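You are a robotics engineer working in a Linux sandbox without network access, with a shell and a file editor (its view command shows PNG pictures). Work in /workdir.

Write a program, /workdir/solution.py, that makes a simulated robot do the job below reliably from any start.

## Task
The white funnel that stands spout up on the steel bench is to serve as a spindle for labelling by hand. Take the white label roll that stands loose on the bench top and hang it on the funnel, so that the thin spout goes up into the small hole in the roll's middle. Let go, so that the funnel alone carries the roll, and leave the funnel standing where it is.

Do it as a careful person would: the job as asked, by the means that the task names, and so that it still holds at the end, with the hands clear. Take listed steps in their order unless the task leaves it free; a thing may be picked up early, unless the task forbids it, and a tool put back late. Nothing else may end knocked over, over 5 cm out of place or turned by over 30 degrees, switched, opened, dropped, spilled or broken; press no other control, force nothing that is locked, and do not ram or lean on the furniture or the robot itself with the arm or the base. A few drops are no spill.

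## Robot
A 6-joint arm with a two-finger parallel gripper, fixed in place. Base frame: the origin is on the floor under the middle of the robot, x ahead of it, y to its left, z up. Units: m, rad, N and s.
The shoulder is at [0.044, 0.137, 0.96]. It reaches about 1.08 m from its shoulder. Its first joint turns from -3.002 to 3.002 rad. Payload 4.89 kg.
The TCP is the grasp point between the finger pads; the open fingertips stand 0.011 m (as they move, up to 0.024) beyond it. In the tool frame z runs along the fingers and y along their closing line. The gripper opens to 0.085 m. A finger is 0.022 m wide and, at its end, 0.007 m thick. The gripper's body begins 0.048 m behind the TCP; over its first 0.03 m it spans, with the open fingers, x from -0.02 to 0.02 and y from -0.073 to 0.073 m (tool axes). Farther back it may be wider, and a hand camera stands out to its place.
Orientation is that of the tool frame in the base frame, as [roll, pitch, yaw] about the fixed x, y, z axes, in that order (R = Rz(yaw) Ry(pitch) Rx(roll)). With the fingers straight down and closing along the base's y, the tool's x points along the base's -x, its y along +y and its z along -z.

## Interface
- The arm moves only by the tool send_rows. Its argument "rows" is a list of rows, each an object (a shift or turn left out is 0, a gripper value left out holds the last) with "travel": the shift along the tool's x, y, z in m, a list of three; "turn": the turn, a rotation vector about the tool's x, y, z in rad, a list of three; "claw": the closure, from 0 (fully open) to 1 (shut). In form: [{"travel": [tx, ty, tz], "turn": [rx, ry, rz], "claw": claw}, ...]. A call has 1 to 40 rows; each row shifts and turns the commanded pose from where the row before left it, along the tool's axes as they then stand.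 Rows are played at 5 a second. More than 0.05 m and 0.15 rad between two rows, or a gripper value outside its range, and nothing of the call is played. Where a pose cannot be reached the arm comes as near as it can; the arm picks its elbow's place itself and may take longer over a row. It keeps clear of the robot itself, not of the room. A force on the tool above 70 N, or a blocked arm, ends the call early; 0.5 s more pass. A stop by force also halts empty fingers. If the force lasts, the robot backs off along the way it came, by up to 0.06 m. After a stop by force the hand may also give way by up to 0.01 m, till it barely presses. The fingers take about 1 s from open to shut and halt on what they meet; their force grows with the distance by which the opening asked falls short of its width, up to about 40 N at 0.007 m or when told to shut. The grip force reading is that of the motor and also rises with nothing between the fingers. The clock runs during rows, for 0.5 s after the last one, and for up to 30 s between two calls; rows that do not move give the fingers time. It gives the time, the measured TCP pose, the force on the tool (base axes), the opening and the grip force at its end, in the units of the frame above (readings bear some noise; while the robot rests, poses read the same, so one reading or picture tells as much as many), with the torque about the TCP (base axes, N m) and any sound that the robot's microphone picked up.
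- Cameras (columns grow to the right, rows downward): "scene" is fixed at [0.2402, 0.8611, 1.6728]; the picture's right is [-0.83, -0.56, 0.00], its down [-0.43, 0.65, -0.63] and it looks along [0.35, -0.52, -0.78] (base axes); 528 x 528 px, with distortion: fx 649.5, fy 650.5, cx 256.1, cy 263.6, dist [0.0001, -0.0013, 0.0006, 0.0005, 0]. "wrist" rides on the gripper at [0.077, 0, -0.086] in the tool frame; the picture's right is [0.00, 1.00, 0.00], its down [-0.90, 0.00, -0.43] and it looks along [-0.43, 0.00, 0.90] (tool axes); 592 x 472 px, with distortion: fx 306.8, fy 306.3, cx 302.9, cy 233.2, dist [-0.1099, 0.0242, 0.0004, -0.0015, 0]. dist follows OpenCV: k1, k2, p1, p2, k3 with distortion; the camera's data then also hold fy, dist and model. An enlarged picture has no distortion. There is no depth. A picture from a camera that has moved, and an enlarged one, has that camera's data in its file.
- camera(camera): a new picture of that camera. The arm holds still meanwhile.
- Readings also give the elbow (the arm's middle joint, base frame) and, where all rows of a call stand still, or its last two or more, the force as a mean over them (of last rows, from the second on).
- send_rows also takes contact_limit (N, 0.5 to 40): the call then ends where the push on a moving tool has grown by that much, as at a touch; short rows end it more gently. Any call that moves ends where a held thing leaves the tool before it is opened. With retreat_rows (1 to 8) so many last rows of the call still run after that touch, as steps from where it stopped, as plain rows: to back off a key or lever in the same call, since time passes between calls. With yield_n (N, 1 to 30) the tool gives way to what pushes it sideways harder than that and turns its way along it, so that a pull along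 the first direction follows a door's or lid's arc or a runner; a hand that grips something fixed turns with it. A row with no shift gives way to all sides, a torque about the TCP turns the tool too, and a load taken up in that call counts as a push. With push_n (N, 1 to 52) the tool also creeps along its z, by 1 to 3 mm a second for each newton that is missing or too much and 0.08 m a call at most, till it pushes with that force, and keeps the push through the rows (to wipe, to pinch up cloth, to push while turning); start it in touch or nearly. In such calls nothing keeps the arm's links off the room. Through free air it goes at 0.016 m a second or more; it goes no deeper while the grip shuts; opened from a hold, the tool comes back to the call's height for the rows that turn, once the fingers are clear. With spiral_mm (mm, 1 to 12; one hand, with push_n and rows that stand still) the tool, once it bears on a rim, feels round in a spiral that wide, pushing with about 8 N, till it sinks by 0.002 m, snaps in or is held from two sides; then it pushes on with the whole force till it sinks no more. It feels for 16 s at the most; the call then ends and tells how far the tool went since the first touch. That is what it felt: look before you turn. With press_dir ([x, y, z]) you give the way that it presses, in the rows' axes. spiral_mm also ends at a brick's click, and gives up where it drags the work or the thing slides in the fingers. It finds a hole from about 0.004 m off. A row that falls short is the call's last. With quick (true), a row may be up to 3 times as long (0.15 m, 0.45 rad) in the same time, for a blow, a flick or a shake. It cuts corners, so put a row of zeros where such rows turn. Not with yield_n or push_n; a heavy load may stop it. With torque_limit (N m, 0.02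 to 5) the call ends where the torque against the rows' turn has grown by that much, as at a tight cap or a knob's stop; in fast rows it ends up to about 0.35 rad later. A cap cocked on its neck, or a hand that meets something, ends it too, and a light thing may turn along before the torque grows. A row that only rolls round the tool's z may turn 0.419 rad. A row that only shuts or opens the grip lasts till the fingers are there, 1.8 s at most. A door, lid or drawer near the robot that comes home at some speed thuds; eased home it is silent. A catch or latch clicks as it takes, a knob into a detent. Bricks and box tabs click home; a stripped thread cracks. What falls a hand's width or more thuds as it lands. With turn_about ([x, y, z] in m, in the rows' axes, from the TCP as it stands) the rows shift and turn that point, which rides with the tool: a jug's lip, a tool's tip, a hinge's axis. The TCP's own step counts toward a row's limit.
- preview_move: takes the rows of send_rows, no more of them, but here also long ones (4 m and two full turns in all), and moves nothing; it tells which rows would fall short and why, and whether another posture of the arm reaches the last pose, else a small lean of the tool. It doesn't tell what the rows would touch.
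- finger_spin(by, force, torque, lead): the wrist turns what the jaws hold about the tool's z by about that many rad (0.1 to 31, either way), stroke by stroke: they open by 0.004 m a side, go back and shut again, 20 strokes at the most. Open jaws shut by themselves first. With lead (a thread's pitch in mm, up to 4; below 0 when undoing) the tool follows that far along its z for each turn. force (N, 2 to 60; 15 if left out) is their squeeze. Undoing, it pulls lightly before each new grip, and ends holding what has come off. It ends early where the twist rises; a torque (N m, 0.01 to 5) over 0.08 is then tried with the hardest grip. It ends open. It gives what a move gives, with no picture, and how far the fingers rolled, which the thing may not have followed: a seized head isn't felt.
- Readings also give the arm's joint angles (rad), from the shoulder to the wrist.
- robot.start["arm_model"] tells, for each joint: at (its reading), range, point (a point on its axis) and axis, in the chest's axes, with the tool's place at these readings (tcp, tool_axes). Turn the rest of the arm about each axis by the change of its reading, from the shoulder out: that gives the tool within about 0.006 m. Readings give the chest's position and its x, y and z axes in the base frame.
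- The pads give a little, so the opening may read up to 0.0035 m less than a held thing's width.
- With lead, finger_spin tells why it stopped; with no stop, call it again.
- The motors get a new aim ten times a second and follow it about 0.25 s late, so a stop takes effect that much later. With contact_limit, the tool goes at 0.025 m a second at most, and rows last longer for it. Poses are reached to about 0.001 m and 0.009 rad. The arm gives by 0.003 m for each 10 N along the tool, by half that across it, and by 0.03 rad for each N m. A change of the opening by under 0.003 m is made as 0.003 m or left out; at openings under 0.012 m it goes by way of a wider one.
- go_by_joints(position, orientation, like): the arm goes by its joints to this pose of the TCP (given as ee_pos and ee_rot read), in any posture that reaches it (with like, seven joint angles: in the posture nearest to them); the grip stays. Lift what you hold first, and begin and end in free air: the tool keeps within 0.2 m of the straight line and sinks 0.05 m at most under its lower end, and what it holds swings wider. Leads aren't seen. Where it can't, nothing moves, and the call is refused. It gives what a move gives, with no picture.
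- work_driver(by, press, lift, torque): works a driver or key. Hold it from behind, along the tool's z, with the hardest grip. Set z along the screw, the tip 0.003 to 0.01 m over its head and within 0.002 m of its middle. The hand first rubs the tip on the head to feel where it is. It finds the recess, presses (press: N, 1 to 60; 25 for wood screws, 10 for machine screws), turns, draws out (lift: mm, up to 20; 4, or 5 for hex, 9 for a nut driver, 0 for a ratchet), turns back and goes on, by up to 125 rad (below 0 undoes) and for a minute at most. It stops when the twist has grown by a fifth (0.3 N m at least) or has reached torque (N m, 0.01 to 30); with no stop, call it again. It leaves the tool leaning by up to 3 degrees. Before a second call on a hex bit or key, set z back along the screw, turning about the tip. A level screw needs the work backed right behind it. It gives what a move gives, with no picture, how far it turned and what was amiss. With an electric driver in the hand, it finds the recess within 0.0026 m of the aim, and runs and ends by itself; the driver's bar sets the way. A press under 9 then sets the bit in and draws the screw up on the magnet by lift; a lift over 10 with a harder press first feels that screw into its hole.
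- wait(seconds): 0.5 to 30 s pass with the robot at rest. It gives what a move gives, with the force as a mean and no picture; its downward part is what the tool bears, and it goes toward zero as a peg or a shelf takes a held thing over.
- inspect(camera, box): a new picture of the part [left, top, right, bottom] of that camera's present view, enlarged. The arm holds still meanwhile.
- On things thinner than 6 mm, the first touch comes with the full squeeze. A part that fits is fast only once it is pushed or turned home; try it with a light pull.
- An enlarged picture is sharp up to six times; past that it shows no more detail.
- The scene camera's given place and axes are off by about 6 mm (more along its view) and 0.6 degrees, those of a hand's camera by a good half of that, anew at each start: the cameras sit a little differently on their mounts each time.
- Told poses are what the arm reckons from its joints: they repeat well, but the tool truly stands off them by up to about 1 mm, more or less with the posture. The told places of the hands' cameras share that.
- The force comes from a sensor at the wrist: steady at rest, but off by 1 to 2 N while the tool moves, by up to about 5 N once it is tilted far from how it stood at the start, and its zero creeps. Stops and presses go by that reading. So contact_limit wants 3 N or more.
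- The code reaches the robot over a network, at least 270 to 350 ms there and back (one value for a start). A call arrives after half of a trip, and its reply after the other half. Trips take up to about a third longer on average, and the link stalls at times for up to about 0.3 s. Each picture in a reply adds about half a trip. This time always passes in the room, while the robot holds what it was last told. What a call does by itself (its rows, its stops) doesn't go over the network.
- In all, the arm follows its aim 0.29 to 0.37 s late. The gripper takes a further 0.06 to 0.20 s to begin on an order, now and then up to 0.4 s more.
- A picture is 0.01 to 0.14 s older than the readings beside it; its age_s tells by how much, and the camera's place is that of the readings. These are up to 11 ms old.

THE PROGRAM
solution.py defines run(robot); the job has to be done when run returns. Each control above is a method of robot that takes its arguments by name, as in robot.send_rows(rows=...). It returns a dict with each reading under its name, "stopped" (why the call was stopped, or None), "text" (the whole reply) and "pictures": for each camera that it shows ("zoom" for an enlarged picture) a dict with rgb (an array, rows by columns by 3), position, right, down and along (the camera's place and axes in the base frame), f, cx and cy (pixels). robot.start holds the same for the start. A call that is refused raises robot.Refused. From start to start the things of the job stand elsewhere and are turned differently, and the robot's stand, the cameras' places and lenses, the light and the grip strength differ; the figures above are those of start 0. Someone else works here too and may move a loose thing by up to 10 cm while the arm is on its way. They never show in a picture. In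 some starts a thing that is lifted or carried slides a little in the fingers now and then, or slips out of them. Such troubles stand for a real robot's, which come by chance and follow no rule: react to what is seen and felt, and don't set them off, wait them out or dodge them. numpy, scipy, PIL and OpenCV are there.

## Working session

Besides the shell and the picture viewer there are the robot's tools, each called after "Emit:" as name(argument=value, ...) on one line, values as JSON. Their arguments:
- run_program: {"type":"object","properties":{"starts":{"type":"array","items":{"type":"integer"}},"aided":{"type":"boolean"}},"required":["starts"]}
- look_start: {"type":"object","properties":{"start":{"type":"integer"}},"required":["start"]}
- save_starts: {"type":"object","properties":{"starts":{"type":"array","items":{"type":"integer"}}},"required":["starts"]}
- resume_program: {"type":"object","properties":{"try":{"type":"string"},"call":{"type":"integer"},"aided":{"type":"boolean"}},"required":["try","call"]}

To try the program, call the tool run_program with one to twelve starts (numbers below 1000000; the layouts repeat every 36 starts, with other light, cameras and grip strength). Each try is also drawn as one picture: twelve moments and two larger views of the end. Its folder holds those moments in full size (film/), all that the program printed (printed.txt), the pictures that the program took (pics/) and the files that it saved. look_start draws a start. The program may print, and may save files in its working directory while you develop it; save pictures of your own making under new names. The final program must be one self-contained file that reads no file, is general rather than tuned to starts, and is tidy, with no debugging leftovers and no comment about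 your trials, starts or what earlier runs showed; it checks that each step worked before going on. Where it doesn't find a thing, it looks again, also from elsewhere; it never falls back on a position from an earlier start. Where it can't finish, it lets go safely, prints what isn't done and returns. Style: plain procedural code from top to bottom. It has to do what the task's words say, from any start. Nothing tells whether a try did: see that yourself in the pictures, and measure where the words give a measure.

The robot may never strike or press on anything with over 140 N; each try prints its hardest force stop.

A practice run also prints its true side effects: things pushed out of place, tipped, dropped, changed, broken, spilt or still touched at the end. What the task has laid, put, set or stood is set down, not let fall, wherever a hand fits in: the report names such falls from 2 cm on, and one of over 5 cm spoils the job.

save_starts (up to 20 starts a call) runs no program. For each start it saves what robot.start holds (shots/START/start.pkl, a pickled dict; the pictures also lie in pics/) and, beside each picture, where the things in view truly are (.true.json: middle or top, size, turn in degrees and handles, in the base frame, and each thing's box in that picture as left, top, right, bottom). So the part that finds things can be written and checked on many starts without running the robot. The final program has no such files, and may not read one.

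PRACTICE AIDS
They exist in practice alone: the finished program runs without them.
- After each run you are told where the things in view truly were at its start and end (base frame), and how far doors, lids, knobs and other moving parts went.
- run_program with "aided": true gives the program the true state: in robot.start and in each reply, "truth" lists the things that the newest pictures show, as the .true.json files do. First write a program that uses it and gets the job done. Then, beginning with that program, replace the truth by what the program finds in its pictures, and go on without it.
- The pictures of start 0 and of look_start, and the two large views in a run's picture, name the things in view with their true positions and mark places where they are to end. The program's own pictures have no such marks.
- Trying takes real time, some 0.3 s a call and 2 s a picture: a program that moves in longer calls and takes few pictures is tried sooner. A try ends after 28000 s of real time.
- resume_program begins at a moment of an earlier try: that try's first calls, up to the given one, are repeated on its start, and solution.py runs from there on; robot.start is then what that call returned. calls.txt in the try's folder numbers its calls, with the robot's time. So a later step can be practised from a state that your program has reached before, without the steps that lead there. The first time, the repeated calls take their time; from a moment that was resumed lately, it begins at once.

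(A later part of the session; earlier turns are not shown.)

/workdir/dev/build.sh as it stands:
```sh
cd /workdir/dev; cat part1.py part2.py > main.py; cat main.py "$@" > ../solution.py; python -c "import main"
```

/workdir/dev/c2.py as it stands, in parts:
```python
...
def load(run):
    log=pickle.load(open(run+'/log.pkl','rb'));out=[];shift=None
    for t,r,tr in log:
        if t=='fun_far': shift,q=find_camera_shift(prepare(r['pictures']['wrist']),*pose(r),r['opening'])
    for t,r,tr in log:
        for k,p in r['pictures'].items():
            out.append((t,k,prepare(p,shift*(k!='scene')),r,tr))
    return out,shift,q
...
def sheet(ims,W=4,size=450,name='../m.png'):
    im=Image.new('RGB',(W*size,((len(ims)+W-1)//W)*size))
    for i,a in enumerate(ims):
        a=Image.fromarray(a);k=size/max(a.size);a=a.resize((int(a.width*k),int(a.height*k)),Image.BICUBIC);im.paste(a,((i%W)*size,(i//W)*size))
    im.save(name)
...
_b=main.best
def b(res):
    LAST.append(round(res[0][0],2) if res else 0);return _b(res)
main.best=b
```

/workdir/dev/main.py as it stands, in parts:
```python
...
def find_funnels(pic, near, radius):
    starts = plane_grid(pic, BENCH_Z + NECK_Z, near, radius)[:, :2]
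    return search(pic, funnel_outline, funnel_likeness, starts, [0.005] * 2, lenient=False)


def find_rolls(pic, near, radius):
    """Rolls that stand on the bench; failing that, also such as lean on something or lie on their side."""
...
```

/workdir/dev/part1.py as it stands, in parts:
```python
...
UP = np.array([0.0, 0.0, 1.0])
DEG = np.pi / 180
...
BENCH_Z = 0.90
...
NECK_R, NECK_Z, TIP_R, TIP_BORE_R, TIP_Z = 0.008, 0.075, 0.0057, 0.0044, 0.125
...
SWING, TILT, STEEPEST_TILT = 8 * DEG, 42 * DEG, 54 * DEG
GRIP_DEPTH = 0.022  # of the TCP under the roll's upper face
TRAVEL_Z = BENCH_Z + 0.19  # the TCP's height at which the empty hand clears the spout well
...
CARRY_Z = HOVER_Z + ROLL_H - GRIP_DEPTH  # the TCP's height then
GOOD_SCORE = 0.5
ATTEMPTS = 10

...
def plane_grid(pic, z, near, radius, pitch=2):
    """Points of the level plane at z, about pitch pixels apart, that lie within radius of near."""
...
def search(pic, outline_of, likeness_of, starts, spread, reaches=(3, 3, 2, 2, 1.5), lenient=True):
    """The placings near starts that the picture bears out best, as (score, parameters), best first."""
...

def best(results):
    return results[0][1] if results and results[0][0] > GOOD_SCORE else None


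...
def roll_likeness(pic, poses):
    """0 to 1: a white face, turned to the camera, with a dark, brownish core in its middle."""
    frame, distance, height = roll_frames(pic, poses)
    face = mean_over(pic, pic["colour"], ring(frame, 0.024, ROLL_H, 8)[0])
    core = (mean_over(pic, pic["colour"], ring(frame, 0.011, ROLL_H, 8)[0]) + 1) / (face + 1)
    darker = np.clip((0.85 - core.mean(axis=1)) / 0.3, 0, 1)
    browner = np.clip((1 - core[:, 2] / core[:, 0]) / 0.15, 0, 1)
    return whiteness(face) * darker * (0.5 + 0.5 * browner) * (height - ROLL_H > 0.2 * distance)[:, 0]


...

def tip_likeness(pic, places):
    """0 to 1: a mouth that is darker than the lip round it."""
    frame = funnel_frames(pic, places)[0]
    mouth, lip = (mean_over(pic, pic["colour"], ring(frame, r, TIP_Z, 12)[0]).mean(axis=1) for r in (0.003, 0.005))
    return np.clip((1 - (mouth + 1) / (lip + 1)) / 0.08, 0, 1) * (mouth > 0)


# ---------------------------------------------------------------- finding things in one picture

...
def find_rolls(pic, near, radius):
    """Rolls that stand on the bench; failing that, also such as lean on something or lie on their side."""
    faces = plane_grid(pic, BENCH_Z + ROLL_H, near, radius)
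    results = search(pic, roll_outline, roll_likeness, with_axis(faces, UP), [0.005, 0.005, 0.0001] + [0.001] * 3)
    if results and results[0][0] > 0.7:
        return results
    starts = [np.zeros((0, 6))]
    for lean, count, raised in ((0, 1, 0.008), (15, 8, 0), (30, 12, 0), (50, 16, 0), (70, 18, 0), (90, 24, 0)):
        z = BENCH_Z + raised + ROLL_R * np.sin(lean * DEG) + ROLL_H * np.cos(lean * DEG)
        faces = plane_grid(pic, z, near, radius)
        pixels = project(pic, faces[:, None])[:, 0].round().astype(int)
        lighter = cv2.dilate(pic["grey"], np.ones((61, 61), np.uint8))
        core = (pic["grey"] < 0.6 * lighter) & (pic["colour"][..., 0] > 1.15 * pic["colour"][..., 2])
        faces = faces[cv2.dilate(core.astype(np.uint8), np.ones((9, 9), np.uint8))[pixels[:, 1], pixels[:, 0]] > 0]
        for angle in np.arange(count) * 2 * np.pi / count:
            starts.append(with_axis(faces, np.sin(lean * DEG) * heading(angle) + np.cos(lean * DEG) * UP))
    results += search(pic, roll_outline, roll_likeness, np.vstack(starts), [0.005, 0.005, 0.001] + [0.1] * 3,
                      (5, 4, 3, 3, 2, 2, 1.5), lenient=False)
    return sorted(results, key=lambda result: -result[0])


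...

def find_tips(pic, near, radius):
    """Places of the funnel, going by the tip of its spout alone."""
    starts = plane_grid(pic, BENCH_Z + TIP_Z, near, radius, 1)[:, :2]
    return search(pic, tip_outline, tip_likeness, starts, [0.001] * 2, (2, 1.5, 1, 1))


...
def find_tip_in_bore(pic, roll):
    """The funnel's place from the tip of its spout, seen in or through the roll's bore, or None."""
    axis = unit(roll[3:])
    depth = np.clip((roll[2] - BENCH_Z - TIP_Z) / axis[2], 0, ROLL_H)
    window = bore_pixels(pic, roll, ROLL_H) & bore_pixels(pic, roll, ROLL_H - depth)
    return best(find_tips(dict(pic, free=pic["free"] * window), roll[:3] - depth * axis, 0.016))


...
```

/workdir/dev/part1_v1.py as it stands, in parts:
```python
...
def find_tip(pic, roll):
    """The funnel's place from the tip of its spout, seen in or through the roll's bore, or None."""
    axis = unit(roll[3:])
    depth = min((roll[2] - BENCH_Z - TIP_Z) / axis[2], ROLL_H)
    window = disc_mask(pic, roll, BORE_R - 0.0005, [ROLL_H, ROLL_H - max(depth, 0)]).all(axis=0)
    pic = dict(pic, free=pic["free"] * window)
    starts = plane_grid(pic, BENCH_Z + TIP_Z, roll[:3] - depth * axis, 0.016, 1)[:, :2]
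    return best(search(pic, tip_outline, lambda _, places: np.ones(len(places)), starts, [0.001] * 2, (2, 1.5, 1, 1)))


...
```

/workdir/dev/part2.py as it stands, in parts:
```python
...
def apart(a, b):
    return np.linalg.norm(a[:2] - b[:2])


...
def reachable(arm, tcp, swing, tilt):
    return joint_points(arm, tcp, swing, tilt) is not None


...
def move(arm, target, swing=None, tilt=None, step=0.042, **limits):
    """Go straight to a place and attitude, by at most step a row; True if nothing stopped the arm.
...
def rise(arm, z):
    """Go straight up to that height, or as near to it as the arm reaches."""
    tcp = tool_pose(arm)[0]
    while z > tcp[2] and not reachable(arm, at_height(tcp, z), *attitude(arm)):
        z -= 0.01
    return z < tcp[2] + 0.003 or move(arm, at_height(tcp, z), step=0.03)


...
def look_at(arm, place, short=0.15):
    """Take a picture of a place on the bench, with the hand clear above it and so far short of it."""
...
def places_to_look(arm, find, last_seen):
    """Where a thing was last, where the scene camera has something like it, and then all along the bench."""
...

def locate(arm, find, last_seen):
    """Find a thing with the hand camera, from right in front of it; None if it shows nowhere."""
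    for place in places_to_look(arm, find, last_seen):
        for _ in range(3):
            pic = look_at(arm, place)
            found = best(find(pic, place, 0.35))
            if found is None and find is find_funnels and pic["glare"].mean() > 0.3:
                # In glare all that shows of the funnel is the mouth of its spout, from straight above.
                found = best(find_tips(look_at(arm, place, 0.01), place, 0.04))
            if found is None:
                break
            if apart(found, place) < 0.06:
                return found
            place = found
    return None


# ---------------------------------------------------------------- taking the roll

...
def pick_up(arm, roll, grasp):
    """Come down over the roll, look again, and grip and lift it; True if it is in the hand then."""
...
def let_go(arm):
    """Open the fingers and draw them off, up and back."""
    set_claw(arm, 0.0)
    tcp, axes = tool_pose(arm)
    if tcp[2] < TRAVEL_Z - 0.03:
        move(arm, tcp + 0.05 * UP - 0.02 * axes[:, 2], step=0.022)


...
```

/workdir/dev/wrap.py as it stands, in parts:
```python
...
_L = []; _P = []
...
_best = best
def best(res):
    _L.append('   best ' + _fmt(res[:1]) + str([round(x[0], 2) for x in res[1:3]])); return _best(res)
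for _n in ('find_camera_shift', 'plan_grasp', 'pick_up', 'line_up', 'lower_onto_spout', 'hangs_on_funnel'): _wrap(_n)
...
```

```bash
cd /workdir/dev; python - <<'EOF'
s=open('part1.py').read()
a=s.index("def tip_likeness("); b=s.index("# ---------------------------------------------------------------- finding things in one picture")
s=s[:a]+s[b:]
s=s.replace("tip_likeness, starts","lambda _, places: np.ones(len(places)), starts")
s=s.replace("darker = np.clip((0.85 - core.mean(axis=1)) / 0.3, 0, 1)","darker = np.clip((0.85 - core[:, 2]) / 0.3, 0, 1)")
s=s.replace('''def best(results):
    return results[0][1] if results and results[0][0] > GOOD_SCORE else None''','''def best(results, least_score=0.5):
    return results[0][1] if results and results[0][0] > least_score else None''')
s=s.replace("GOOD_SCORE = 0.5\n","")
s=s.replace('''def find_tips(pic, near, radius):
    """Places of the funnel, going by the tip of its spout alone."""
    starts = plane_grid(pic, BENCH_Z + TIP_Z, near, radius, 1)[:, :2]
    return search(pic, tip_outline, lambda _, places: np.ones(len(places)), starts, [0.001] * 2, (2, 1.5, 1, 1))
''','''def find_tip(pic, near, radius):
    """The funnel's place, going by the tip of its spout alone, or None."""
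    starts = plane_grid(pic, BENCH_Z + TIP_Z, near, radius, 1)[:, :2]
    return best(search(pic, tip_outline, lambda _, places: np.ones(len(places)), starts, [0.001] * 2, (2, 1.5, 1, 1)),
                0.58)
''')
s=s.replace('return best(find_tips(dict(pic, free=pic["free"] * window), roll[:3] - depth * axis, 0.016))','return find_tip(dict(pic, free=pic["free"] * window), roll[:3] - depth * axis, 0.016)')
s=s.replace("if results and results[0][0] > 0.7:","if best(results, 0.65) is not None:")
open('part1.py','w').write(s)
s=open('part2.py').read()
s=s.replace("found = best(find_tips(look_at(arm, place, 0.01), place, 0.04))","found = find_tip(look_at(arm, place, 0.01), place, 0.04)")
open('part2.py','w').write(s)
EOF
sed -i 's/^def best(res):/def best(res, *a):/; s/return _best(res)/return _best(res, *a)/' wrap.py
sed -i 's/^def b(res):/def b(res,*a):/; s/return _b(res)/return _b(res,*a)/' c2.py
sh build.sh; python t7.py | cut -c1-200
cat > x_lay.py <<'EOF'

# ======== development: lay the roll on its side first, then run the job
_job = _run
def _prep(robot):
    chest, chest_axes = np.array(robot.start["chest position"]), np.array(robot.start["chest axes"]).T
    model = robot.start["arm_model"]
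    arm = {"robot": robot, "reading": robot.start, "model": model, "chest position": chest, "chest axes": chest_axes,
           "base": chest + chest_axes @ model["point"][0], "camera shift": np.zeros(3), "pads seen": 0.4}
    rng = np.random.default_rng(int(abs(robot.start['pictures']['scene']['rgb'].sum())) % 1000)
    funnel = locate(arm, find_funnels, None)
    for _ in range(4):
        roll = locate(arm, find_rolls, None)
        swing = rng.uniform(60, 300) * DEG
        tcp = roll[:3] - GRIP_DEPTH * UP
        if not pick_up(arm, roll, (tcp, SWING, 54 * DEG)):
            let_go(arm); continue
        while not reachable(arm, tcp + 0.1 * UP, swing, -34 * DEG): swing = np.pi + 0.8 * (swing - np.pi)
        if not move(arm, tcp + 0.12 * UP, swing, -34 * DEG):
            let_go(arm); continue
        move(arm, tcp + 0.02 * UP); move(arm, tcp - 0.01 * UP, step=0.018, contact_limit=4)
        let_go(arm); rise(arm, TRAVEL_Z); _L.append(f'==== laid, swing {swing / DEG:.0f}'); break
    robot.start = dict(robot.start, **{k: v for k, v in arm['reading'].items() if k in ('ee_pos', 'ee_rot', 'opening', 'grasp_force')})
def _run(robot):
    _prep(robot); _job(robot)
EOF
sh build.sh wrap.py x_lay.py
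```

```text
no tip [0.05, 0.07, 0.16, 0.17, 0.18, 0.2, 0.2, 0.25, 0.26, 0.26, 0.28, 0.28, 0.29, 0.3, 0.35, 0.38, 0.38, 0.39, 0.55]
tip [0.66, 0.81, 0.92, 0.95, 0.96, 0.96, 0.96, 0.96, 0.96, 0.96, 0.96, 0.97, 0.97, 0.97, 0.97, 0.97, 0.97, 0.97, 0.97, 0.98, 0.98, 0.98, 0.98, 0.98, 0.99, 0.99, 0.99, 0.99, 0.99, 0.99, 0.99, 0.99, 0.9
0.61 like [0.87] body 0.7 core 0.54 0.87 glare 0.54 0.5988596677780151
0.77 like [1.] body 0.78 core 0.55 0.98 glare 0.46 0.7148375511169434
0.77 like [1.] body 0.71 core 0.67 0.99 glare 0.52 0.6349127292633057
0.8 like [1.] body 0.84 core 0.58 0.96 glare 0.5 0.6690989136695862
0.76 like [1.] body 0.72 core 0.63 0.97 glare 0.52 0.6494871377944946
0.81 like [1.] body 0.84 core 0.61 0.96 glare 0.38 0.833774209022522
0.66 like [0.91] body 0.7 core 0.55 0.95 glare 0.55 0.6028075218200684
0.82 like [1.] body 0.84 core 0.63 0.98 glare 0.42 0.7934718132019043
0.76 like [1.] body 0.71 core 0.65 0.97 glare 0.52 0.6307674646377563
0.82 like [1.] body 0.84 core 0.63 0.97 glare 0.5 0.6857122778892517
```

Emit:
run_program(starts=[5,9,13,2], aided=true)

```text
start 5: the program ran to its end; ended at 125 s after 49 calls; force stops 0; side effects: none; picture: runs/018_start5/film.png
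truly, at the start (base frame, m): label roll middle [0.053, 0.759, 0.929], turned -125.0 degrees; funnel middle [0.504, 0.754, 0.962], turned 4.0 degrees
truly, at the end (base frame, m): label roll middle [0.495, 0.755, 0.997], turned -145.0 degrees; funnel middle [0.505, 0.756, 0.962], turned 4.0 degrees; probe thermometer middle [0.27, 0.912, 0.909], turned 0.0 degrees; thermometer key middle [0.18, 0.912, 0.919], slid to -0.0 (shut 0.0, open 0.002); empty pint tub middle [0.49, 1.0, 0.937], turned 0.0 degrees
truly, parts that move: thermometer key slides from 0 (shut) to 2 (open) mm: -0 at the start, -0 to -0 on the way, -0 at the end; printer switch turns from -24 (shut) to 24 (open) degrees: -24 at the start, -24 to -24 on the way, -24 at the end; feed key slides from 0 (shut) to 2 (open) mm: -0 at the start, -0 to -0 on the way, -0 at the end; top bench drawer unit drawer slides from 0 (shut) to 635 (open) mm: 0 at the start, 0 to 0 on the way, 0 at the end; second bench drawer unit drawer slides from 0 (shut) to 635 (open) mm: 0 at the start, 0 to 0 on the way, 0 at the end; print key slides from 0 (shut) to 2 (open) mm: -0 at the start, -0 to -0 on the way, -0 at the end; shop scale tare button slides from 0 (shut) to 2 (open) mm: -0 at the start, -0 to -0 on the way, -0 at the end
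Done: the roll hangs on the funnel's spout and the hand is clear.

start 9: the program ran to its end; ended at 113 s after 44 calls; force stops 0; side effects: none; picture: runs/018_start9/film.png
truly, at the start (base frame, m): label roll middle [-0.02, 0.769, 0.929], turned -12.0 degrees; funnel middle [0.469, 0.847, 0.962], turned 57.0 degrees
truly, at the end (base frame, m): label roll middle [-0.029, 0.768, 0.936], turned -83.0 degrees; funnel middle [0.469, 0.847, 0.962], turned 57.0 degrees; tub lid middle [-0.11, 1.045, 0.904], turned 0.0 degrees; tub lid middle [-0.265, 1.045, 1.03], turned 10.0 degrees; tub lid middle [0.03, 1.045, 0.904], turned 0.0 degrees; thermometer key middle [0.18, 0.977, 0.919], slid to -0.0 (shut 0.0, open 0.002); minestrone tub middle [-0.265, 1.045, 0.966], turned 10.0 degrees; probe thermometer middle [0.27, 0.977, 0.909], turned 0.0 degrees
truly, parts that move: thermometer key slides from 0 (shut) to 2 (open) mm: -0 at the start, -0 to -0 on the way, -0 at the end; shop scale tare button slides from 0 (shut) to 2 (open) mm: -0 at the start, -0 to -0 on the way, -0 at the end; print key slides from 0 (shut) to 2 (open) mm: -0 at the start, -0 to -0 on the way, -0 at the end; top bench drawer unit drawer slides from 0 (shut) to 635 (open) mm: 0 at the start, 0 to 0 on the way, 0 at the end; printer switch turns from -24 (shut) to 24 (open) degrees: -24 at the start, -24 to -24 on the way, -24 at the end; feed key slides from 0 (shut) to 2 (open) mm: -0 at the start, -0 to -0 on the way, -0 at the end; second bench drawer unit drawer slides from 0 (shut) to 635 (open) mm: 0 at the start, 0 to 0 on the way, 0 at the end
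Not done: the roll is not seen to hang on the funnel; the roll was not found on the bench.

start 13: the program ran to its end; ended at 112 s after 42 calls; force stops 0; side effects: none; picture: runs/018_start13/film.png
truly, at the start (base frame, m): label roll middle [0.589, 0.63, 0.929], turned -166.0 degrees; funnel middle [0.74, 0.363, 0.962], turned 47.0 degrees
truly, at the end (base frame, m): label roll middle [0.733, 0.357, 0.997], turned 173.0 degrees; funnel middle [0.74, 0.364, 0.962], turned 47.0 degrees; thermometer key middle [0.819, 0.494, 0.919], slid to -0.0 (shut 0.0, open 0.002); probe thermometer middle [0.882, 0.43, 0.909], turned -45.0 degrees
truly, parts that move: thermometer key slides from 0 (shut) to 2 (open) mm: -0 at the start, -0 to -0 on the way, -0 at the end; print key slides from 0 (shut) to 2 (open) mm: -0 at the start, -0 to -0 on the way, -0 at the end; feed key slides from 0 (shut) to 2 (open) mm: -0 at the start, -0 to -0 on the way, -0 at the end; printer switch turns from -24 (shut) to 24 (open) degrees: -24 at the start, -24 to -24 on the way, -24 at the end; shop scale tare button slides from 0 (shut) to 2 (open) mm: -0 at the start, -0 to -0 on the way, -0 at the end
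Done: the roll hangs on the funnel's spout and the hand is clear.

start 2: the program ran to its end; ended at 94 s after 38 calls; force stops 0; side effects: none; picture: runs/018_start2/film.png
truly, at the start (base frame, m): label roll middle [0.132, 0.827, 0.929], turned 76.0 degrees; funnel middle [0.378, 0.864, 0.962], turned -110.0 degrees
truly, at the end (base frame, m): label roll middle [0.136, 0.832, 0.936], turned 104.0 degrees; funnel middle [0.378, 0.864, 0.962], turned -110.0 degrees; thermometer key middle [0.141, 1.03, 0.919], slid to -0.0 (shut 0.0, open 0.002); probe thermometer middle [0.231, 1.03, 0.909], turned 0.0 degrees; tub lid middle [0.03, 1.045, 0.904], turned 0.0 degrees
truly, parts that move: thermometer key slides from 0 (shut) to 2 (open) mm: -0 at the start, -0 to -0 on the way, -0 at the end; printer switch turns from -24 (shut) to 24 (open) degrees: -24 at the start, -24 to -24 on the way, -24 at the end; top bench drawer unit drawer slides from 0 (shut) to 635 (open) mm: 0 at the start, 0 to 0 on the way, 0 at the end; second bench drawer unit drawer slides from 0 (shut) to 635 (open) mm: 0 at the start, 0 to 0 on the way, 0 at the end; print key slides from 0 (shut) to 2 (open) mm: -0 at the start, -0 to -0 on the way, -0 at the end; feed key slides from 0 (shut) to 2 (open) mm: -0 at the start, -0 to -0 on the way, -0 at the end; shop scale tare button slides from 0 (shut) to 2 (open) mm: -0 at the start, -0 to -0 on the way, -0 at the end
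Not done: the roll is not seen to hang on the funnel; the roll was not found on the bench.
```

```bash
cd /workdir/dev; for s in 2 9; do sed -n '/==== laid/,$p' ../runs/018_start$s/lines.txt | grep -v send_rows | cut -c1-110 | head -16; done; python -c "
import pickle,numpy as np,cv2,re
from c2 import sheet
ims=[]
for s in (2,9):
    P=pickle.load(open(f'../runs/018_start{s}/pics.pkl','rb'))
    L=open(f'../runs/018_start{s}/lines.txt').read().split('==== laid')[1]
    i=int(re.search(r'pic(\d+)',L).group(1))
    ims+=[p[1]['rgb'] for p in P[i+2:i+6]]
sheet(ims,4,400,'v.png')
"
```

```text
==== laid, swing 109
pic5 {'camera': 'scene'} [('l', [0.136, 0.832, 0.936], 90), ('f', [0.378, 0.864, 0.962], 0)]
pic6 {'camera': 'wrist'} [('l', [0.136, 0.832, 0.936], 90), ('f', [0.378, 0.864, 0.962], 0)]
   find_camera_shift -> ([0.0006, -0.0001, -0.0026], 0.969)
   best ((0.792, [0.381, 0.8738]))[0.78, 0.33]
pic7 {'camera': 'scene'} [('l', [0.136, 0.832, 0.936], 90), ('f', [0.378, 0.864, 0.962], 0)]
   best ((0.209, [0.105, 0.8755, 0.958, -0.0, -0.0, 1.0]))[0.15, 0.13]
pic8 {'camera': 'wrist'} [('l', [0.136, 0.832, 0.936], 90), ('f', [0.378, 0.864, 0.962], 0)]
   best ((0.083, [0.7755, 0.0239, 0.958, -0.0, -0.0, 1.0]))[0.08, 0.08]
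   best ((0.152, [0.7413, -0.0058, 0.9641, -0.1876, -0.7403, 0.6361]))[0.13, 0.12]
pic9 {'camera': 'wrist'} [('l', [0.136, 0.832, 0.936], 90), ('f', [0.378, 0.864, 0.962], 0)]
   best ((0.115, [0.5524, 0.3163, 0.958, 0.0, -0.0, 1.0]))[0.11, 0.08]
   best ((0.127, [0.7084, 0.2148, 0.9651, 0.0392, 0.2843, 0.956]))[0.12, 0.11]
pic10 {'camera': 'wrist'} [('l', [0.136, 0.832, 0.936], 90), ('f', [0.378, 0.864, 0.962], 0)]
   best ((0.115, [0.4346, 0.4497, 0.958, 0.0, 0.0, 1.0]))[0.1, 0.08]
   best ((0.172, [0.3166, 0.525, 0.9526, 0.8839, 0.1689, 0.3936]))[0.13, 0.12]
==== laid, swing 271
pic5 {'camera': 'scene'} [('l', [-0.029, 0.768, 0.936], 90), ('f', [0.469, 0.847, 0.962], 0)]
pic6 {'camera': 'wrist'} [('l', [-0.029, 0.768, 0.936], 90), ('f', [0.469, 0.847, 0.962], 0)]
   find_camera_shift -> ([-0.0018, -0.0018, 0.0043], 0.969)
   best ((0.719, [0.4652, 0.8413]))[0.49, 0.27]
pic7 {'camera': 'scene'} [('l', [-0.029, 0.768, 0.936], 90), ('f', [0.469, 0.847, 0.962], 0)]
   best ((0.096, [0.2782, 0.8306, 0.958, 0.0, 0.0, 1.0]))[0.08, 0.08]
pic8 {'camera': 'wrist'} [('l', [-0.029, 0.768, 0.936], 90), ('f', [0.469, 0.847, 0.962], 0)]
   best ((0.270, [0.0091, 0.5059, 0.958, -0.0, 0.0, 1.0]))[0.19, 0.12]
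   best ((0.270, [0.0091, 0.5059, 0.958, -0.0, 0.0, 1.0]))[0.19, 0.18]
pic9 {'camera': 'wrist'} [('l', [-0.029, 0.768, 0.936], 90), ('f', [0.469, 0.847, 0.962], 0)]
   best ((0.221, [0.0187, 0.4976, 0.958, 0.0, -0.0, 1.0]))[0.19, 0.18]
   best ((0.221, [0.0187, 0.4976, 0.958, 0.0, -0.0, 1.0]))[0.19, 0.18]
pic10 {'camera': 'wrist'} [('l', [-0.029, 0.768, 0.936], 90), ('f', [0.469, 0.847, 0.962], 0)]
   best ((0.232, [0.0092, 0.506, 0.958, -0.0, -0.0, 1.0]))[0.18, 0.14]
   best ((0.232, [0.0092, 0.506, 0.958, -0.0, -0.0, 1.0]))[0.18, 0.18]
```

View /workdir/dev/v.png

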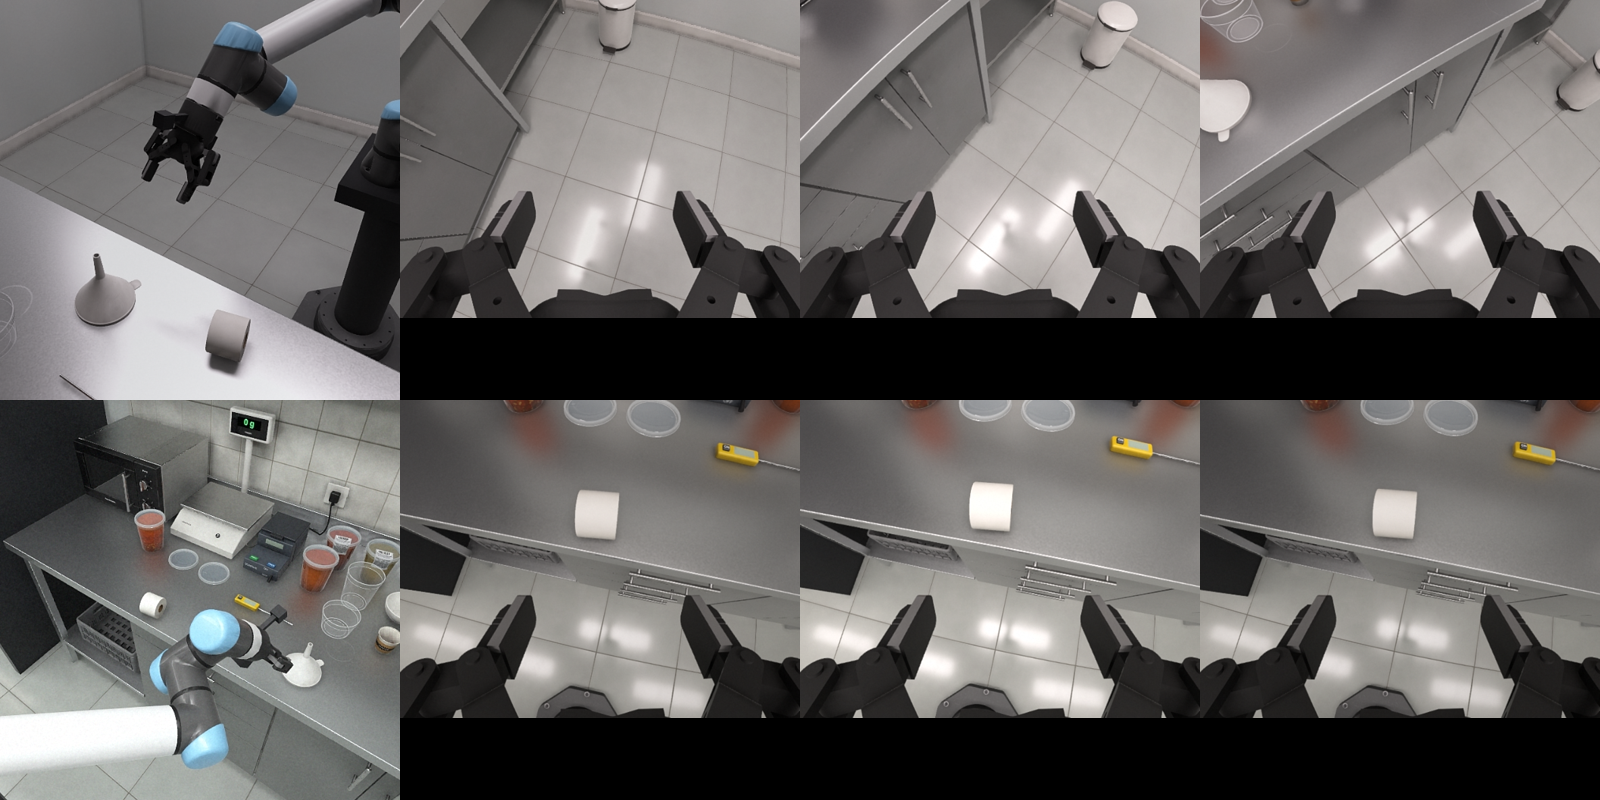

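```bash
cd /workdir/dev; python - <<'EOF'
s=open('part2.py').read()
a=s.index("def locate(arm"); b=s.index("# ---------------------------------------------------------------- taking the roll")
s=s[:a]+'''def locate_roll(arm, last_seen):
    """The roll's pose as the hand camera sees it; None if it shows nowhere."""
    for place in places_to_look(arm, find_rolls, last_seen):
        roll = best(find_rolls(look_at(arm, place), place, 0.35))
        if roll is not None:
            return roll
    return None


def locate_funnel(arm, last_seen):
    """The funnel's place as the hand camera sees it from right in front; None if it shows nowhere."""
    for place in places_to_look(arm, find_funnels, last_seen):
        for _ in range(3):
            pic = look_at(arm, place)
            funnel = best(find_funnels(pic, place, 0.35))
            if funnel is None and pic["glare"].mean() > 0.3:
                # In glare all that shows of the funnel is the mouth of its spout, from straight above.
                funnel = find_tip(look_at(arm, place, 0.01), place, 0.04)
            if funnel is None:
                break
            if apart(funnel, place) < 0.06:
                return funnel
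            place = funnel
    return None


'''+s[b:]
s=s.replace("locate(arm, find_funnels, ","locate_funnel(arm, ").replace("locate(arm, find_rolls, ","locate_roll(arm, ")
open('part2.py','w').write(s)
EOF
sed -i 's/locate(arm, find_funnels, /locate_funnel(arm, /; s/locate(arm, find_rolls, /locate_roll(arm, /' x_lay.py
sh build.sh wrap.py x_lay.py
```

```text
(no output)
```

Emit:
run_program(starts=[2,9,7,27,25], aided=true)

```text
start 2: the program ran to its end; ended at 123 s after 52 calls; force stops 0; side effects: none; picture: runs/019_start2/film.png
truly, at the start (base frame, m): label roll middle [0.132, 0.827, 0.929], turned 76.0 degrees; funnel middle [0.378, 0.864, 0.962], turned -110.0 degrees
truly, at the end (base frame, m): label roll middle [0.381, 0.876, 0.997], turned 66.0 degrees; funnel middle [0.377, 0.867, 0.962], turned -109.0 degrees; probe thermometer middle [0.231, 1.03, 0.909], turned 0.0 degrees; empty pint tub middle [0.49, 1.05, 0.937], turned 0.0 degrees; thermometer key middle [0.141, 1.03, 0.919], slid to -0.0 (shut 0.0, open 0.002); printer switch middle [0.22, 1.12, 0.918], turned to -24.0 degrees (shut -24.0, open 24.0)
truly, parts that move: thermometer key slides from 0 (shut) to 2 (open) mm: -0 at the start, -0 to -0 on the way, -0 at the end; printer switch turns from -24 (shut) to 24 (open) degrees: -24 at the start, -24 to -24 on the way, -24 at the end; top bench drawer unit drawer slides from 0 (shut) to 635 (open) mm: 0 at the start, 0 to 0 on the way, 0 at the end; second bench drawer unit drawer slides from 0 (shut) to 635 (open) mm: 0 at the start, 0 to 0 on the way, 0 at the end; print key slides from 0 (shut) to 2 (open) mm: -0 at the start, -0 to -0 on the way, -0 at the end; feed key slides from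 0 (shut) to 2 (open) mm: -0 at the start, -0 to -0 on the way, -0 at the end; shop scale tare button slides from 0 (shut) to 2 (open) mm: -0 at the start, -0 to -0 on the way, -0 at the end
Done: the roll hangs on the funnel's spout and the hand is clear.

start 9: the program ran to its end; ended at 131 s after 55 calls; force stops 0; side effects: none; picture: runs/019_start9/film.png
truly, at the start (base frame, m): label roll middle [-0.02, 0.769, 0.929], turned -12.0 degrees; funnel middle [0.469, 0.847, 0.962], turned 57.0 degrees
truly, at the end (base frame, m): label roll middle [0.463, 0.84, 0.997], turned -43.0 degrees; funnel middle [0.469, 0.848, 0.962], turned 57.0 degrees; probe thermometer middle [0.27, 0.977, 0.909], turned 0.0 degrees; thermometer key middle [0.18, 0.977, 0.919], slid to -0.0 (shut 0.0, open 0.002); empty pint tub middle [0.49, 1.05, 0.937], turned 0.0 degrees
truly, parts that move: thermometer key slides from 0 (shut) to 2 (open) mm: -0 at the start, -0 to -0 on the way, -0 at the end; shop scale tare button slides from 0 (shut) to 2 (open) mm: -0 at the start, -0 to -0 on the way, -0 at the end; print key slides from 0 (shut) to 2 (open) mm: -0 at the start, -0 to -0 on the way, -0 at the end; top bench drawer unit drawer slides from 0 (shut) to 635 (open) mm: 0 at the start, 0 to 0 on the way, 0 at the end; printer switch turns from -24 (shut) to 24 (open) degrees: -24 at the start, -24 to -24 on the way, -24 at the end; feed key slides from 0 (shut) to 2 (open) mm: -0 at the start, -0 to -0 on the way, -0 at the end; second bench drawer unit drawer slides from 0 (shut) to 635 (open) mm: 0 at the start, 0 to 0 on the way, 0 at the end
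Done: the roll hangs on the funnel's spout and the hand is clear.

start 7: the program ran to its end; ended at 302 s after 120 calls; force stops 0; side effects: none; picture: runs/019_start7/film.png
truly, at the start (base frame, m): label roll middle [0.312, 0.957, 0.929], turned -144.0 degrees; funnel middle [0.496, 0.944, 0.962], turned -12.0 degrees
truly, at the end (base frame, m): label roll middle [0.487, 0.947, 0.997], turned -122.0 degrees; funnel middle [0.497, 0.945, 0.962], turned -12.0 degrees; empty pint tub middle [0.49, 1.1, 0.937], turned 0.0 degrees; used tasting cup middle [0.635, 1.1, 0.935], turned 0.0 degrees; probe thermometer middle [0.27, 1.119, 0.909], turned 0.0 degrees; thermometer key middle [0.18, 1.119, 0.919], slid to -0.0 (shut 0.0, open 0.002)
truly, parts that move: thermometer key slides from 0 (shut) to 2 (open) mm: -0 at the start, -0 to -0 on the way, -0 at the end; printer switch turns from -24 (shut) to 24 (open) degrees: -24 at the start, -24 to -24 on the way, -24 at the end; feed key slides from 0 (shut) to 2 (open) mm: -0 at the start, -0 to -0 on the way, -0 at the end; print key slides from 0 (shut) to 2 (open) mm: -0 at the start, -0 to -0 on the way, -0 at the end; printer cover turns from 0 (shut) to 100 (open) degrees: -0 at the start, -0 to -0 on the way, -0 at the end; shop scale tare button slides from 0 (shut) to 2 (open) mm: -0 at the start, -0 to -0 on the way, -0 at the end; top bench drawer unit drawer slides from 0 (shut) to 635 (open) mm: 0 at the start, 0 to 0 on the way, 0 at the end; second bench drawer unit drawer slides from 0 (shut) to 635 (open) mm: 0 at the start, 0 to 0 on the way, 0 at the end
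The roll is not in the hand; looking for it again.
The roll is not in the hand; looking for it again.
The roll slipped out.
Done: the roll hangs on the funnel's spout and the hand is clear.

start 27: the program ran to its end; ended at 120 s after 48 calls; force stops 0; side effects: none; picture: runs/019_start27/film.png
truly, at the start (base frame, m): label roll middle [0.602, 0.656, 0.929], turned -11.0 degrees; funnel middle [0.641, 0.459, 0.962], turned -166.0 degrees
truly, at the end (base frame, m): label roll middle [0.651, 0.461, 0.997], turned -19.0 degrees; funnel middle [0.641, 0.458, 0.962], turned -166.0 degrees; thermometer key middle [0.791, 0.537, 0.919], slid to -0.0 (shut 0.0, open 0.002); probe thermometer middle [0.855, 0.473, 0.909], turned -45.0 degrees
truly, parts that move: thermometer key slides from 0 (shut) to 2 (open) mm: -0 at the start, -0 to -0 on the way, -0 at the end; shop scale tare button slides from 0 (shut) to 2 (open) mm: -0 at the start, -0 to -0 on the way, -0 at the end; print key slides from 0 (shut) to 2 (open) mm: -0 at the start, -0 to -0 on the way, -0 at the end; feed key slides from 0 (shut) to 2 (open) mm: -0 at the start, -0 to -0 on the way, -0 at the end; printer switch turns from -24 (shut) to 24 (open) degrees: -24 at the start, -24 to -24 on the way, -24 at the end; microwave power dial turns from 0 (shut) to 180 (open) degrees: 180 at the start, 180 to 180 on the way, 180 at the end
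Done: the roll hangs on the funnel's spout and the hand is clear.

start 25: the program ran to its end; ended at 139 s after 54 calls; force stops 0; side effects: none; picture: runs/019_start25/film.png
truly, at the start (base frame, m): label roll middle [0.031, 0.872, 0.929], turned 19.0 degrees; funnel middle [0.193, 0.814, 0.962], turned 159.0 degrees
truly, at the end (base frame, m): label roll middle [0.202, 0.81, 0.997], turned 9.0 degrees; funnel middle [0.193, 0.814, 0.962], turned 159.0 degrees; thermometer key middle [0.195, 1.03, 0.919], slid to -0.0 (shut 0.0, open 0.002); probe thermometer middle [0.285, 1.03, 0.909], turned 0.0 degrees; tub lid middle [0.08, 1.045, 0.904], turned 0.0 degrees
truly, parts that move: thermometer key slides from 0 (shut) to 2 (open) mm: -0 at the start, -0 to -0 on the way, -0 at the end; print key slides from 0 (shut) to 2 (open) mm: -0 at the start, -0 to -0 on the way, -0 at the end; feed key slides from 0 (shut) to 2 (open) mm: -0 at the start, -0 to -0 on the way, -0 at the end; printer switch turns from -24 (shut) to 24 (open) degrees: -24 at the start, -24 to -24 on the way, -24 at the end; shop scale tare button slides from 0 (shut) to 2 (open) mm: -0 at the start, -0 to -0 on the way, -0 at the end
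Done: the roll hangs on the funnel's spout and the hand is clear.
```

```bash
cd /workdir/runs; sed -n '/==== laid/,$p' 019_start7/lines.txt | grep -A1 -B3 'pick_up -> False\|left the tool\|plan_grasp' | grep -v '^pic' | cut -c1-190 | head -40; echo; tail -22 019_start2/lines.txt | cut -c1-200
```

```text
   best ((0.306, [0.3139, 0.8814, 0.958, 0.0, -0.0, 1.0]))[0.28, 0.2]
   best ((0.950, [0.3125, 0.9001, 0.9367, 0.5482, -0.8135, -0.0075]))[0.95, 0.95]
   plan_grasp -> ([0.3002, 0.9184, 0.9389], 3.990, -0.636)
135.0 send_rows40 [0.3066, 0.8924, 1.0823] F[0.0, 0.1, 0.1] o0.0851 g0.0 None [('l', [0.296, 0.925, 0.936], 90), ('f', [0.496, 0.944, 0.962], 0)]
--
   best ((0.854, [0.313, 0.9006, 0.9366, 0.5571, -0.8274, -0.0067]))[0.73, 0.37]
144.1 send_rows5 [0.3013, 0.9187, 0.9396] F[-0.5, 0.6, 1.3] o0.0851 g0.1 None [('l', [0.296, 0.925, 0.936], 90), ('f', [0.496, 0.944, 0.962], 0)]
146.6 send_rows1 [0.3014, 0.9185, 0.9396] F[-0.7, 0.4, 4.4] o0.0711 g28.3 None [('l', [0.297, 0.925, 0.936], 90), ('f', [0.496, 0.944, 0.962], 0)]
148.9 send_rows7 [0.3015, 0.9192, 1.0765] F[-1.4, 0.1, 1.2] o0.0331 g1.0 stopped in row 7: the held thing left the tool; th [('l', [0.309, 0.915, 0.936], 90), ('f', [0.496, 0.944, 0.962], 0)
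   pick_up -> False
151.4 send_rows1 [0.3015, 0.9192, 1.0764] F[-1.1, 0.3, 1.2] o0.0851 g0.0 None [('l', [0.309, 0.915, 0.936], 90), ('f', [0.496, 0.944, 0.962], 0)]
--
   best ((0.156, [0.3336, 0.874, 0.958, 0.0, -0.0, 1.0]))[0.16, 0.11]
   best ((0.932, [0.3237, 0.8902, 0.9366, 0.5052, -0.8115, -0.0077]))[0.93, 0.93]
   plan_grasp -> ([0.3121, 0.9089, 0.9388], 3.969, -0.636)
190.3 send_rows40 [0.3141, 0.873, 1.0818] F[-0.1, 0.3, 0.0] o0.0851 g0.0 None [('l', [0.309, 0.915, 0.936], 90), ('f', [0.496, 0.944, 0.962], 0)]
--
   best ((0.861, [0.3244, 0.8899, 0.9367, 0.5256, -0.8499, -0.0071]))[0.67, 0.38]
199.3 send_rows5 [0.3127, 0.9083, 0.9391] F[-0.5, 0.5, 1.0] o0.0851 g0.1 None [('l', [0.309, 0.915, 0.936], 90), ('f', [0.496, 0.944, 0.962], 0)]
201.6 send_rows1 [0.3127, 0.9083, 0.9389] F[-0.3, -0.3, 1.3] o0.0718 g28.0 None [('l', [0.309, 0.915, 0.935], 90), ('f', [0.496, 0.944, 0.962], 0)]
203.6 send_rows8 [0.3132, 0.908, 1.0388] F[-0.7, 0.7, 0.6] o0.0323 g1.3 stopped in row 6: the held thing left the tool; th [('l', [0.308, 0.917, 0.936], 90), ('f', [0.496, 0.944, 0.962], 0)]
   pick_up -> False
206.1 send_rows1 [0.3134, 0.9079, 1.0388] F[-0.5, 1.1, 0.7] o0.0851 g0.0 None [('l', [0.308, 0.917, 0.936], 90), ('f', [0.496, 0.944, 0.962], 0)]
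--
   best ((0.228, [0.3266, 1.1416, 0.958, 0.0, -0.0, 1.0]))[0.22, 0.14]
   best ((0.855, [0.3221, 0.8919, 0.936, 0.5261, -0.8495, -0.0123]))[0.32, 0.26]
   plan_grasp -> ([0.3106, 0.9106, 0.9383], 3.964, -0.641)
234.8 send_rows40 [0.3009, 0.8766, 1.0826] F[-0.7, 0.7, -0.1] o0.0851 g0.2 None [('l', [0.308, 0.917, 0.936], 90), ('f', [0.496, 0.944, 0.962], 0)]
--
249.3 send_rows8 [0.3112, 0.9117, 1.0808] F[-0.6, 0.1, -1.0] o0.0711 g28.0 None [('l', [0.307, 0.918, 1.079], 90), ('f', [0.496, 0.944, 0.962], 0)]
   pick_up -> True
258.4 send_rows40 [0.3239, 0.8741, 1.0798] F[-0.2, 0.4, -1.2] o0.0711 g28.0 None [('l', [0.324, 0.875, 1.072], 8), ('f', [0.496, 0.944, 0.962], 0)]
260.6 send_rows9 [0.3381, 0.915, 1.0799] F[-1.2, 0.5, -0.3] o0.046 g0.7 stopped in row 8: the held thing left the tool; th [('l', [0.33, 0.887, 0.929], 0), ('f', [0.496, 0.944, 0.962], 0)] T
263.0 send_rows1 [0.3383, 0.9152, 1.0797] F[-0.8, -0.3, -0.3] o0.0851 g0.1 None [('l', [0.33, 0.887, 0.929], 0), ('f', [0.496, 0.944, 0.962], 0)]
--
   best ((0.943, [0.3287, 0.8858, 0.958, 0.0, 0.0, 1.0]))[0.82, 0.24]
   best ((0.943, [0.3287, 0.8858, 0.958, 0.0, 0.0, 1.0]))[0.82, 0.24]
   plan_grasp -> ([0.3287, 0.8858, 0.936], 0.140, 0.942)
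272.9 send_rows5 [0.3284, 0.8862, 1.0803] F[-1.5, 0.2, -0.4] o0.0851 g0.0 None [('l', [0.33, 0.887, 0.929], 0), ('f', [0.496, 0.944, 0.962], 0)]

103.5 send_rows1 [0.3808, 0.871, 1.0899] F[-0.6, -2.5, -1.9] o0.072 g30.8 None [('l', [0.382, 0.875, 1.082], 0), ('f', [0.378, 0.864, 0.962], 0)]
105.8 send_rows6 [0.3293, 0.7331, 1.1095] F[0.0, -2.2, -1.6] o0.072 g30.5 None [('l', [0.33, 0.735, 1.1], 13), ('f', [0.378, 0.864, 0.962], 0)]
pic15 {'camera': 'wrist'} [('l', [0.33, 0.735, 1.1], 13), ('f', [0.378, 0.864, 0.962], 0)]
   best ((0.557, [0.3811, 0.8755]))[0.52, 0.25]
110.0 send_rows8 [0.38, 0.8721, 1.0759] F[-1.1, -2.6, -1.5] o0.072 g30.7 None [('l', [0.381, 0.876, 1.067], 0), ('f', [0.378, 0.864, 0.962], 0)]
pic16 {'camera': 'wrist'} [('l', [0.381, 0.875, 1.067], 0), ('f', [0.378, 0.864, 0.962], 0)]
   best ((0.929, [0.3806, 0.8754, 1.0974, -0.0031, 0.004, 0.964]))[0.93, 0.93]
   best ((0.285, [0.3809, 0.8748]))[0.28, 0.14]
   line_up -> (True, [0.3811, 0.8755])
115.0 send_rows7 [0.3798, 0.8726, 1.0057] F[-0.6, -2.0, 0.3] o0.072 g30.2 stopped in row 7: the force on the tool changed by [('l', [0.381, 0.876, 0.997], 0), ('f', [0.377, 0.867, 0.962], 0)]
pic17 {'camera': 'wrist'} [('l', [0.381, 0.876, 0.997], 0), ('f', [0.377, 0.867, 0.962], 0)]
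   best ((0.864, [0.3806, 0.8764, 1.027, 0.004, 0.0134, 0.9999]))[0.86, 0.86]
   best ((0.984, [0.3808, 0.8763]))[0.72, 0.68]
   lower_onto_spout -> True
117.4 send_rows1 [0.3797, 0.8726, 1.0057] F[-0.8, -2.4, 0.7] o0.0852 g0.1 None [('l', [0.381, 0.876, 0.997], 0), ('f', [0.377, 0.867, 0.962], 0)]
119.2 send_rows4 [0.3761, 0.8557, 1.0676] F[-0.7, -2.4, -0.6] o0.0852 g0.0 None [('l', [0.381, 0.876, 0.997], 0), ('f', [0.377, 0.867, 0.962], 0)]
120.3 send_rows1 [0.3763, 0.8561, 1.0899] F[-1.0, -2.4, -0.3] o0.0852 g0.1 None [('l', [0.381, 0.876, 0.997], 0), ('f', [0.377, 0.867, 0.962], 0)]
122.3 send_rows5 [0.3297, 0.7341, 1.1093] F[-0.7, -1.8, 0.1] o0.0852 g0.2 None [('l', [0.381, 0.876, 0.997], 0), ('f', [0.377, 0.867, 0.962], 0)]
pic18 {'camera': 'wrist'} [('l', [0.381, 0.876, 0.997], 0), ('f', [0.377, 0.867, 0.962], 0)]
   best ((0.952, [0.3791, 0.8741, 1.0286, -0.0041, 0.0006, 1.0]))[0.95, 0.95]
   best ((0.858, [0.3798, 0.8755]))[0.74, 0.72]
   hangs_on_funnel -> True
```

```bash
cd /workdir/dev; python -c "
import pickle,numpy as np,cv2,re
from c2 import sheet
P=pickle.load(open('../runs/019_start2/pics.pkl','rb'))
Q=pickle.load(open('../runs/008_start2/pics.pkl','rb'))
sheet([P[15][1]['rgb']]+[P[i][1]['rgb'][230:390,220:380] for i in (14,16,17)]+[Q[6][1]['rgb'][240:400,220:380]],5,330,'v.png')
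"
```

```text
(no output)
```

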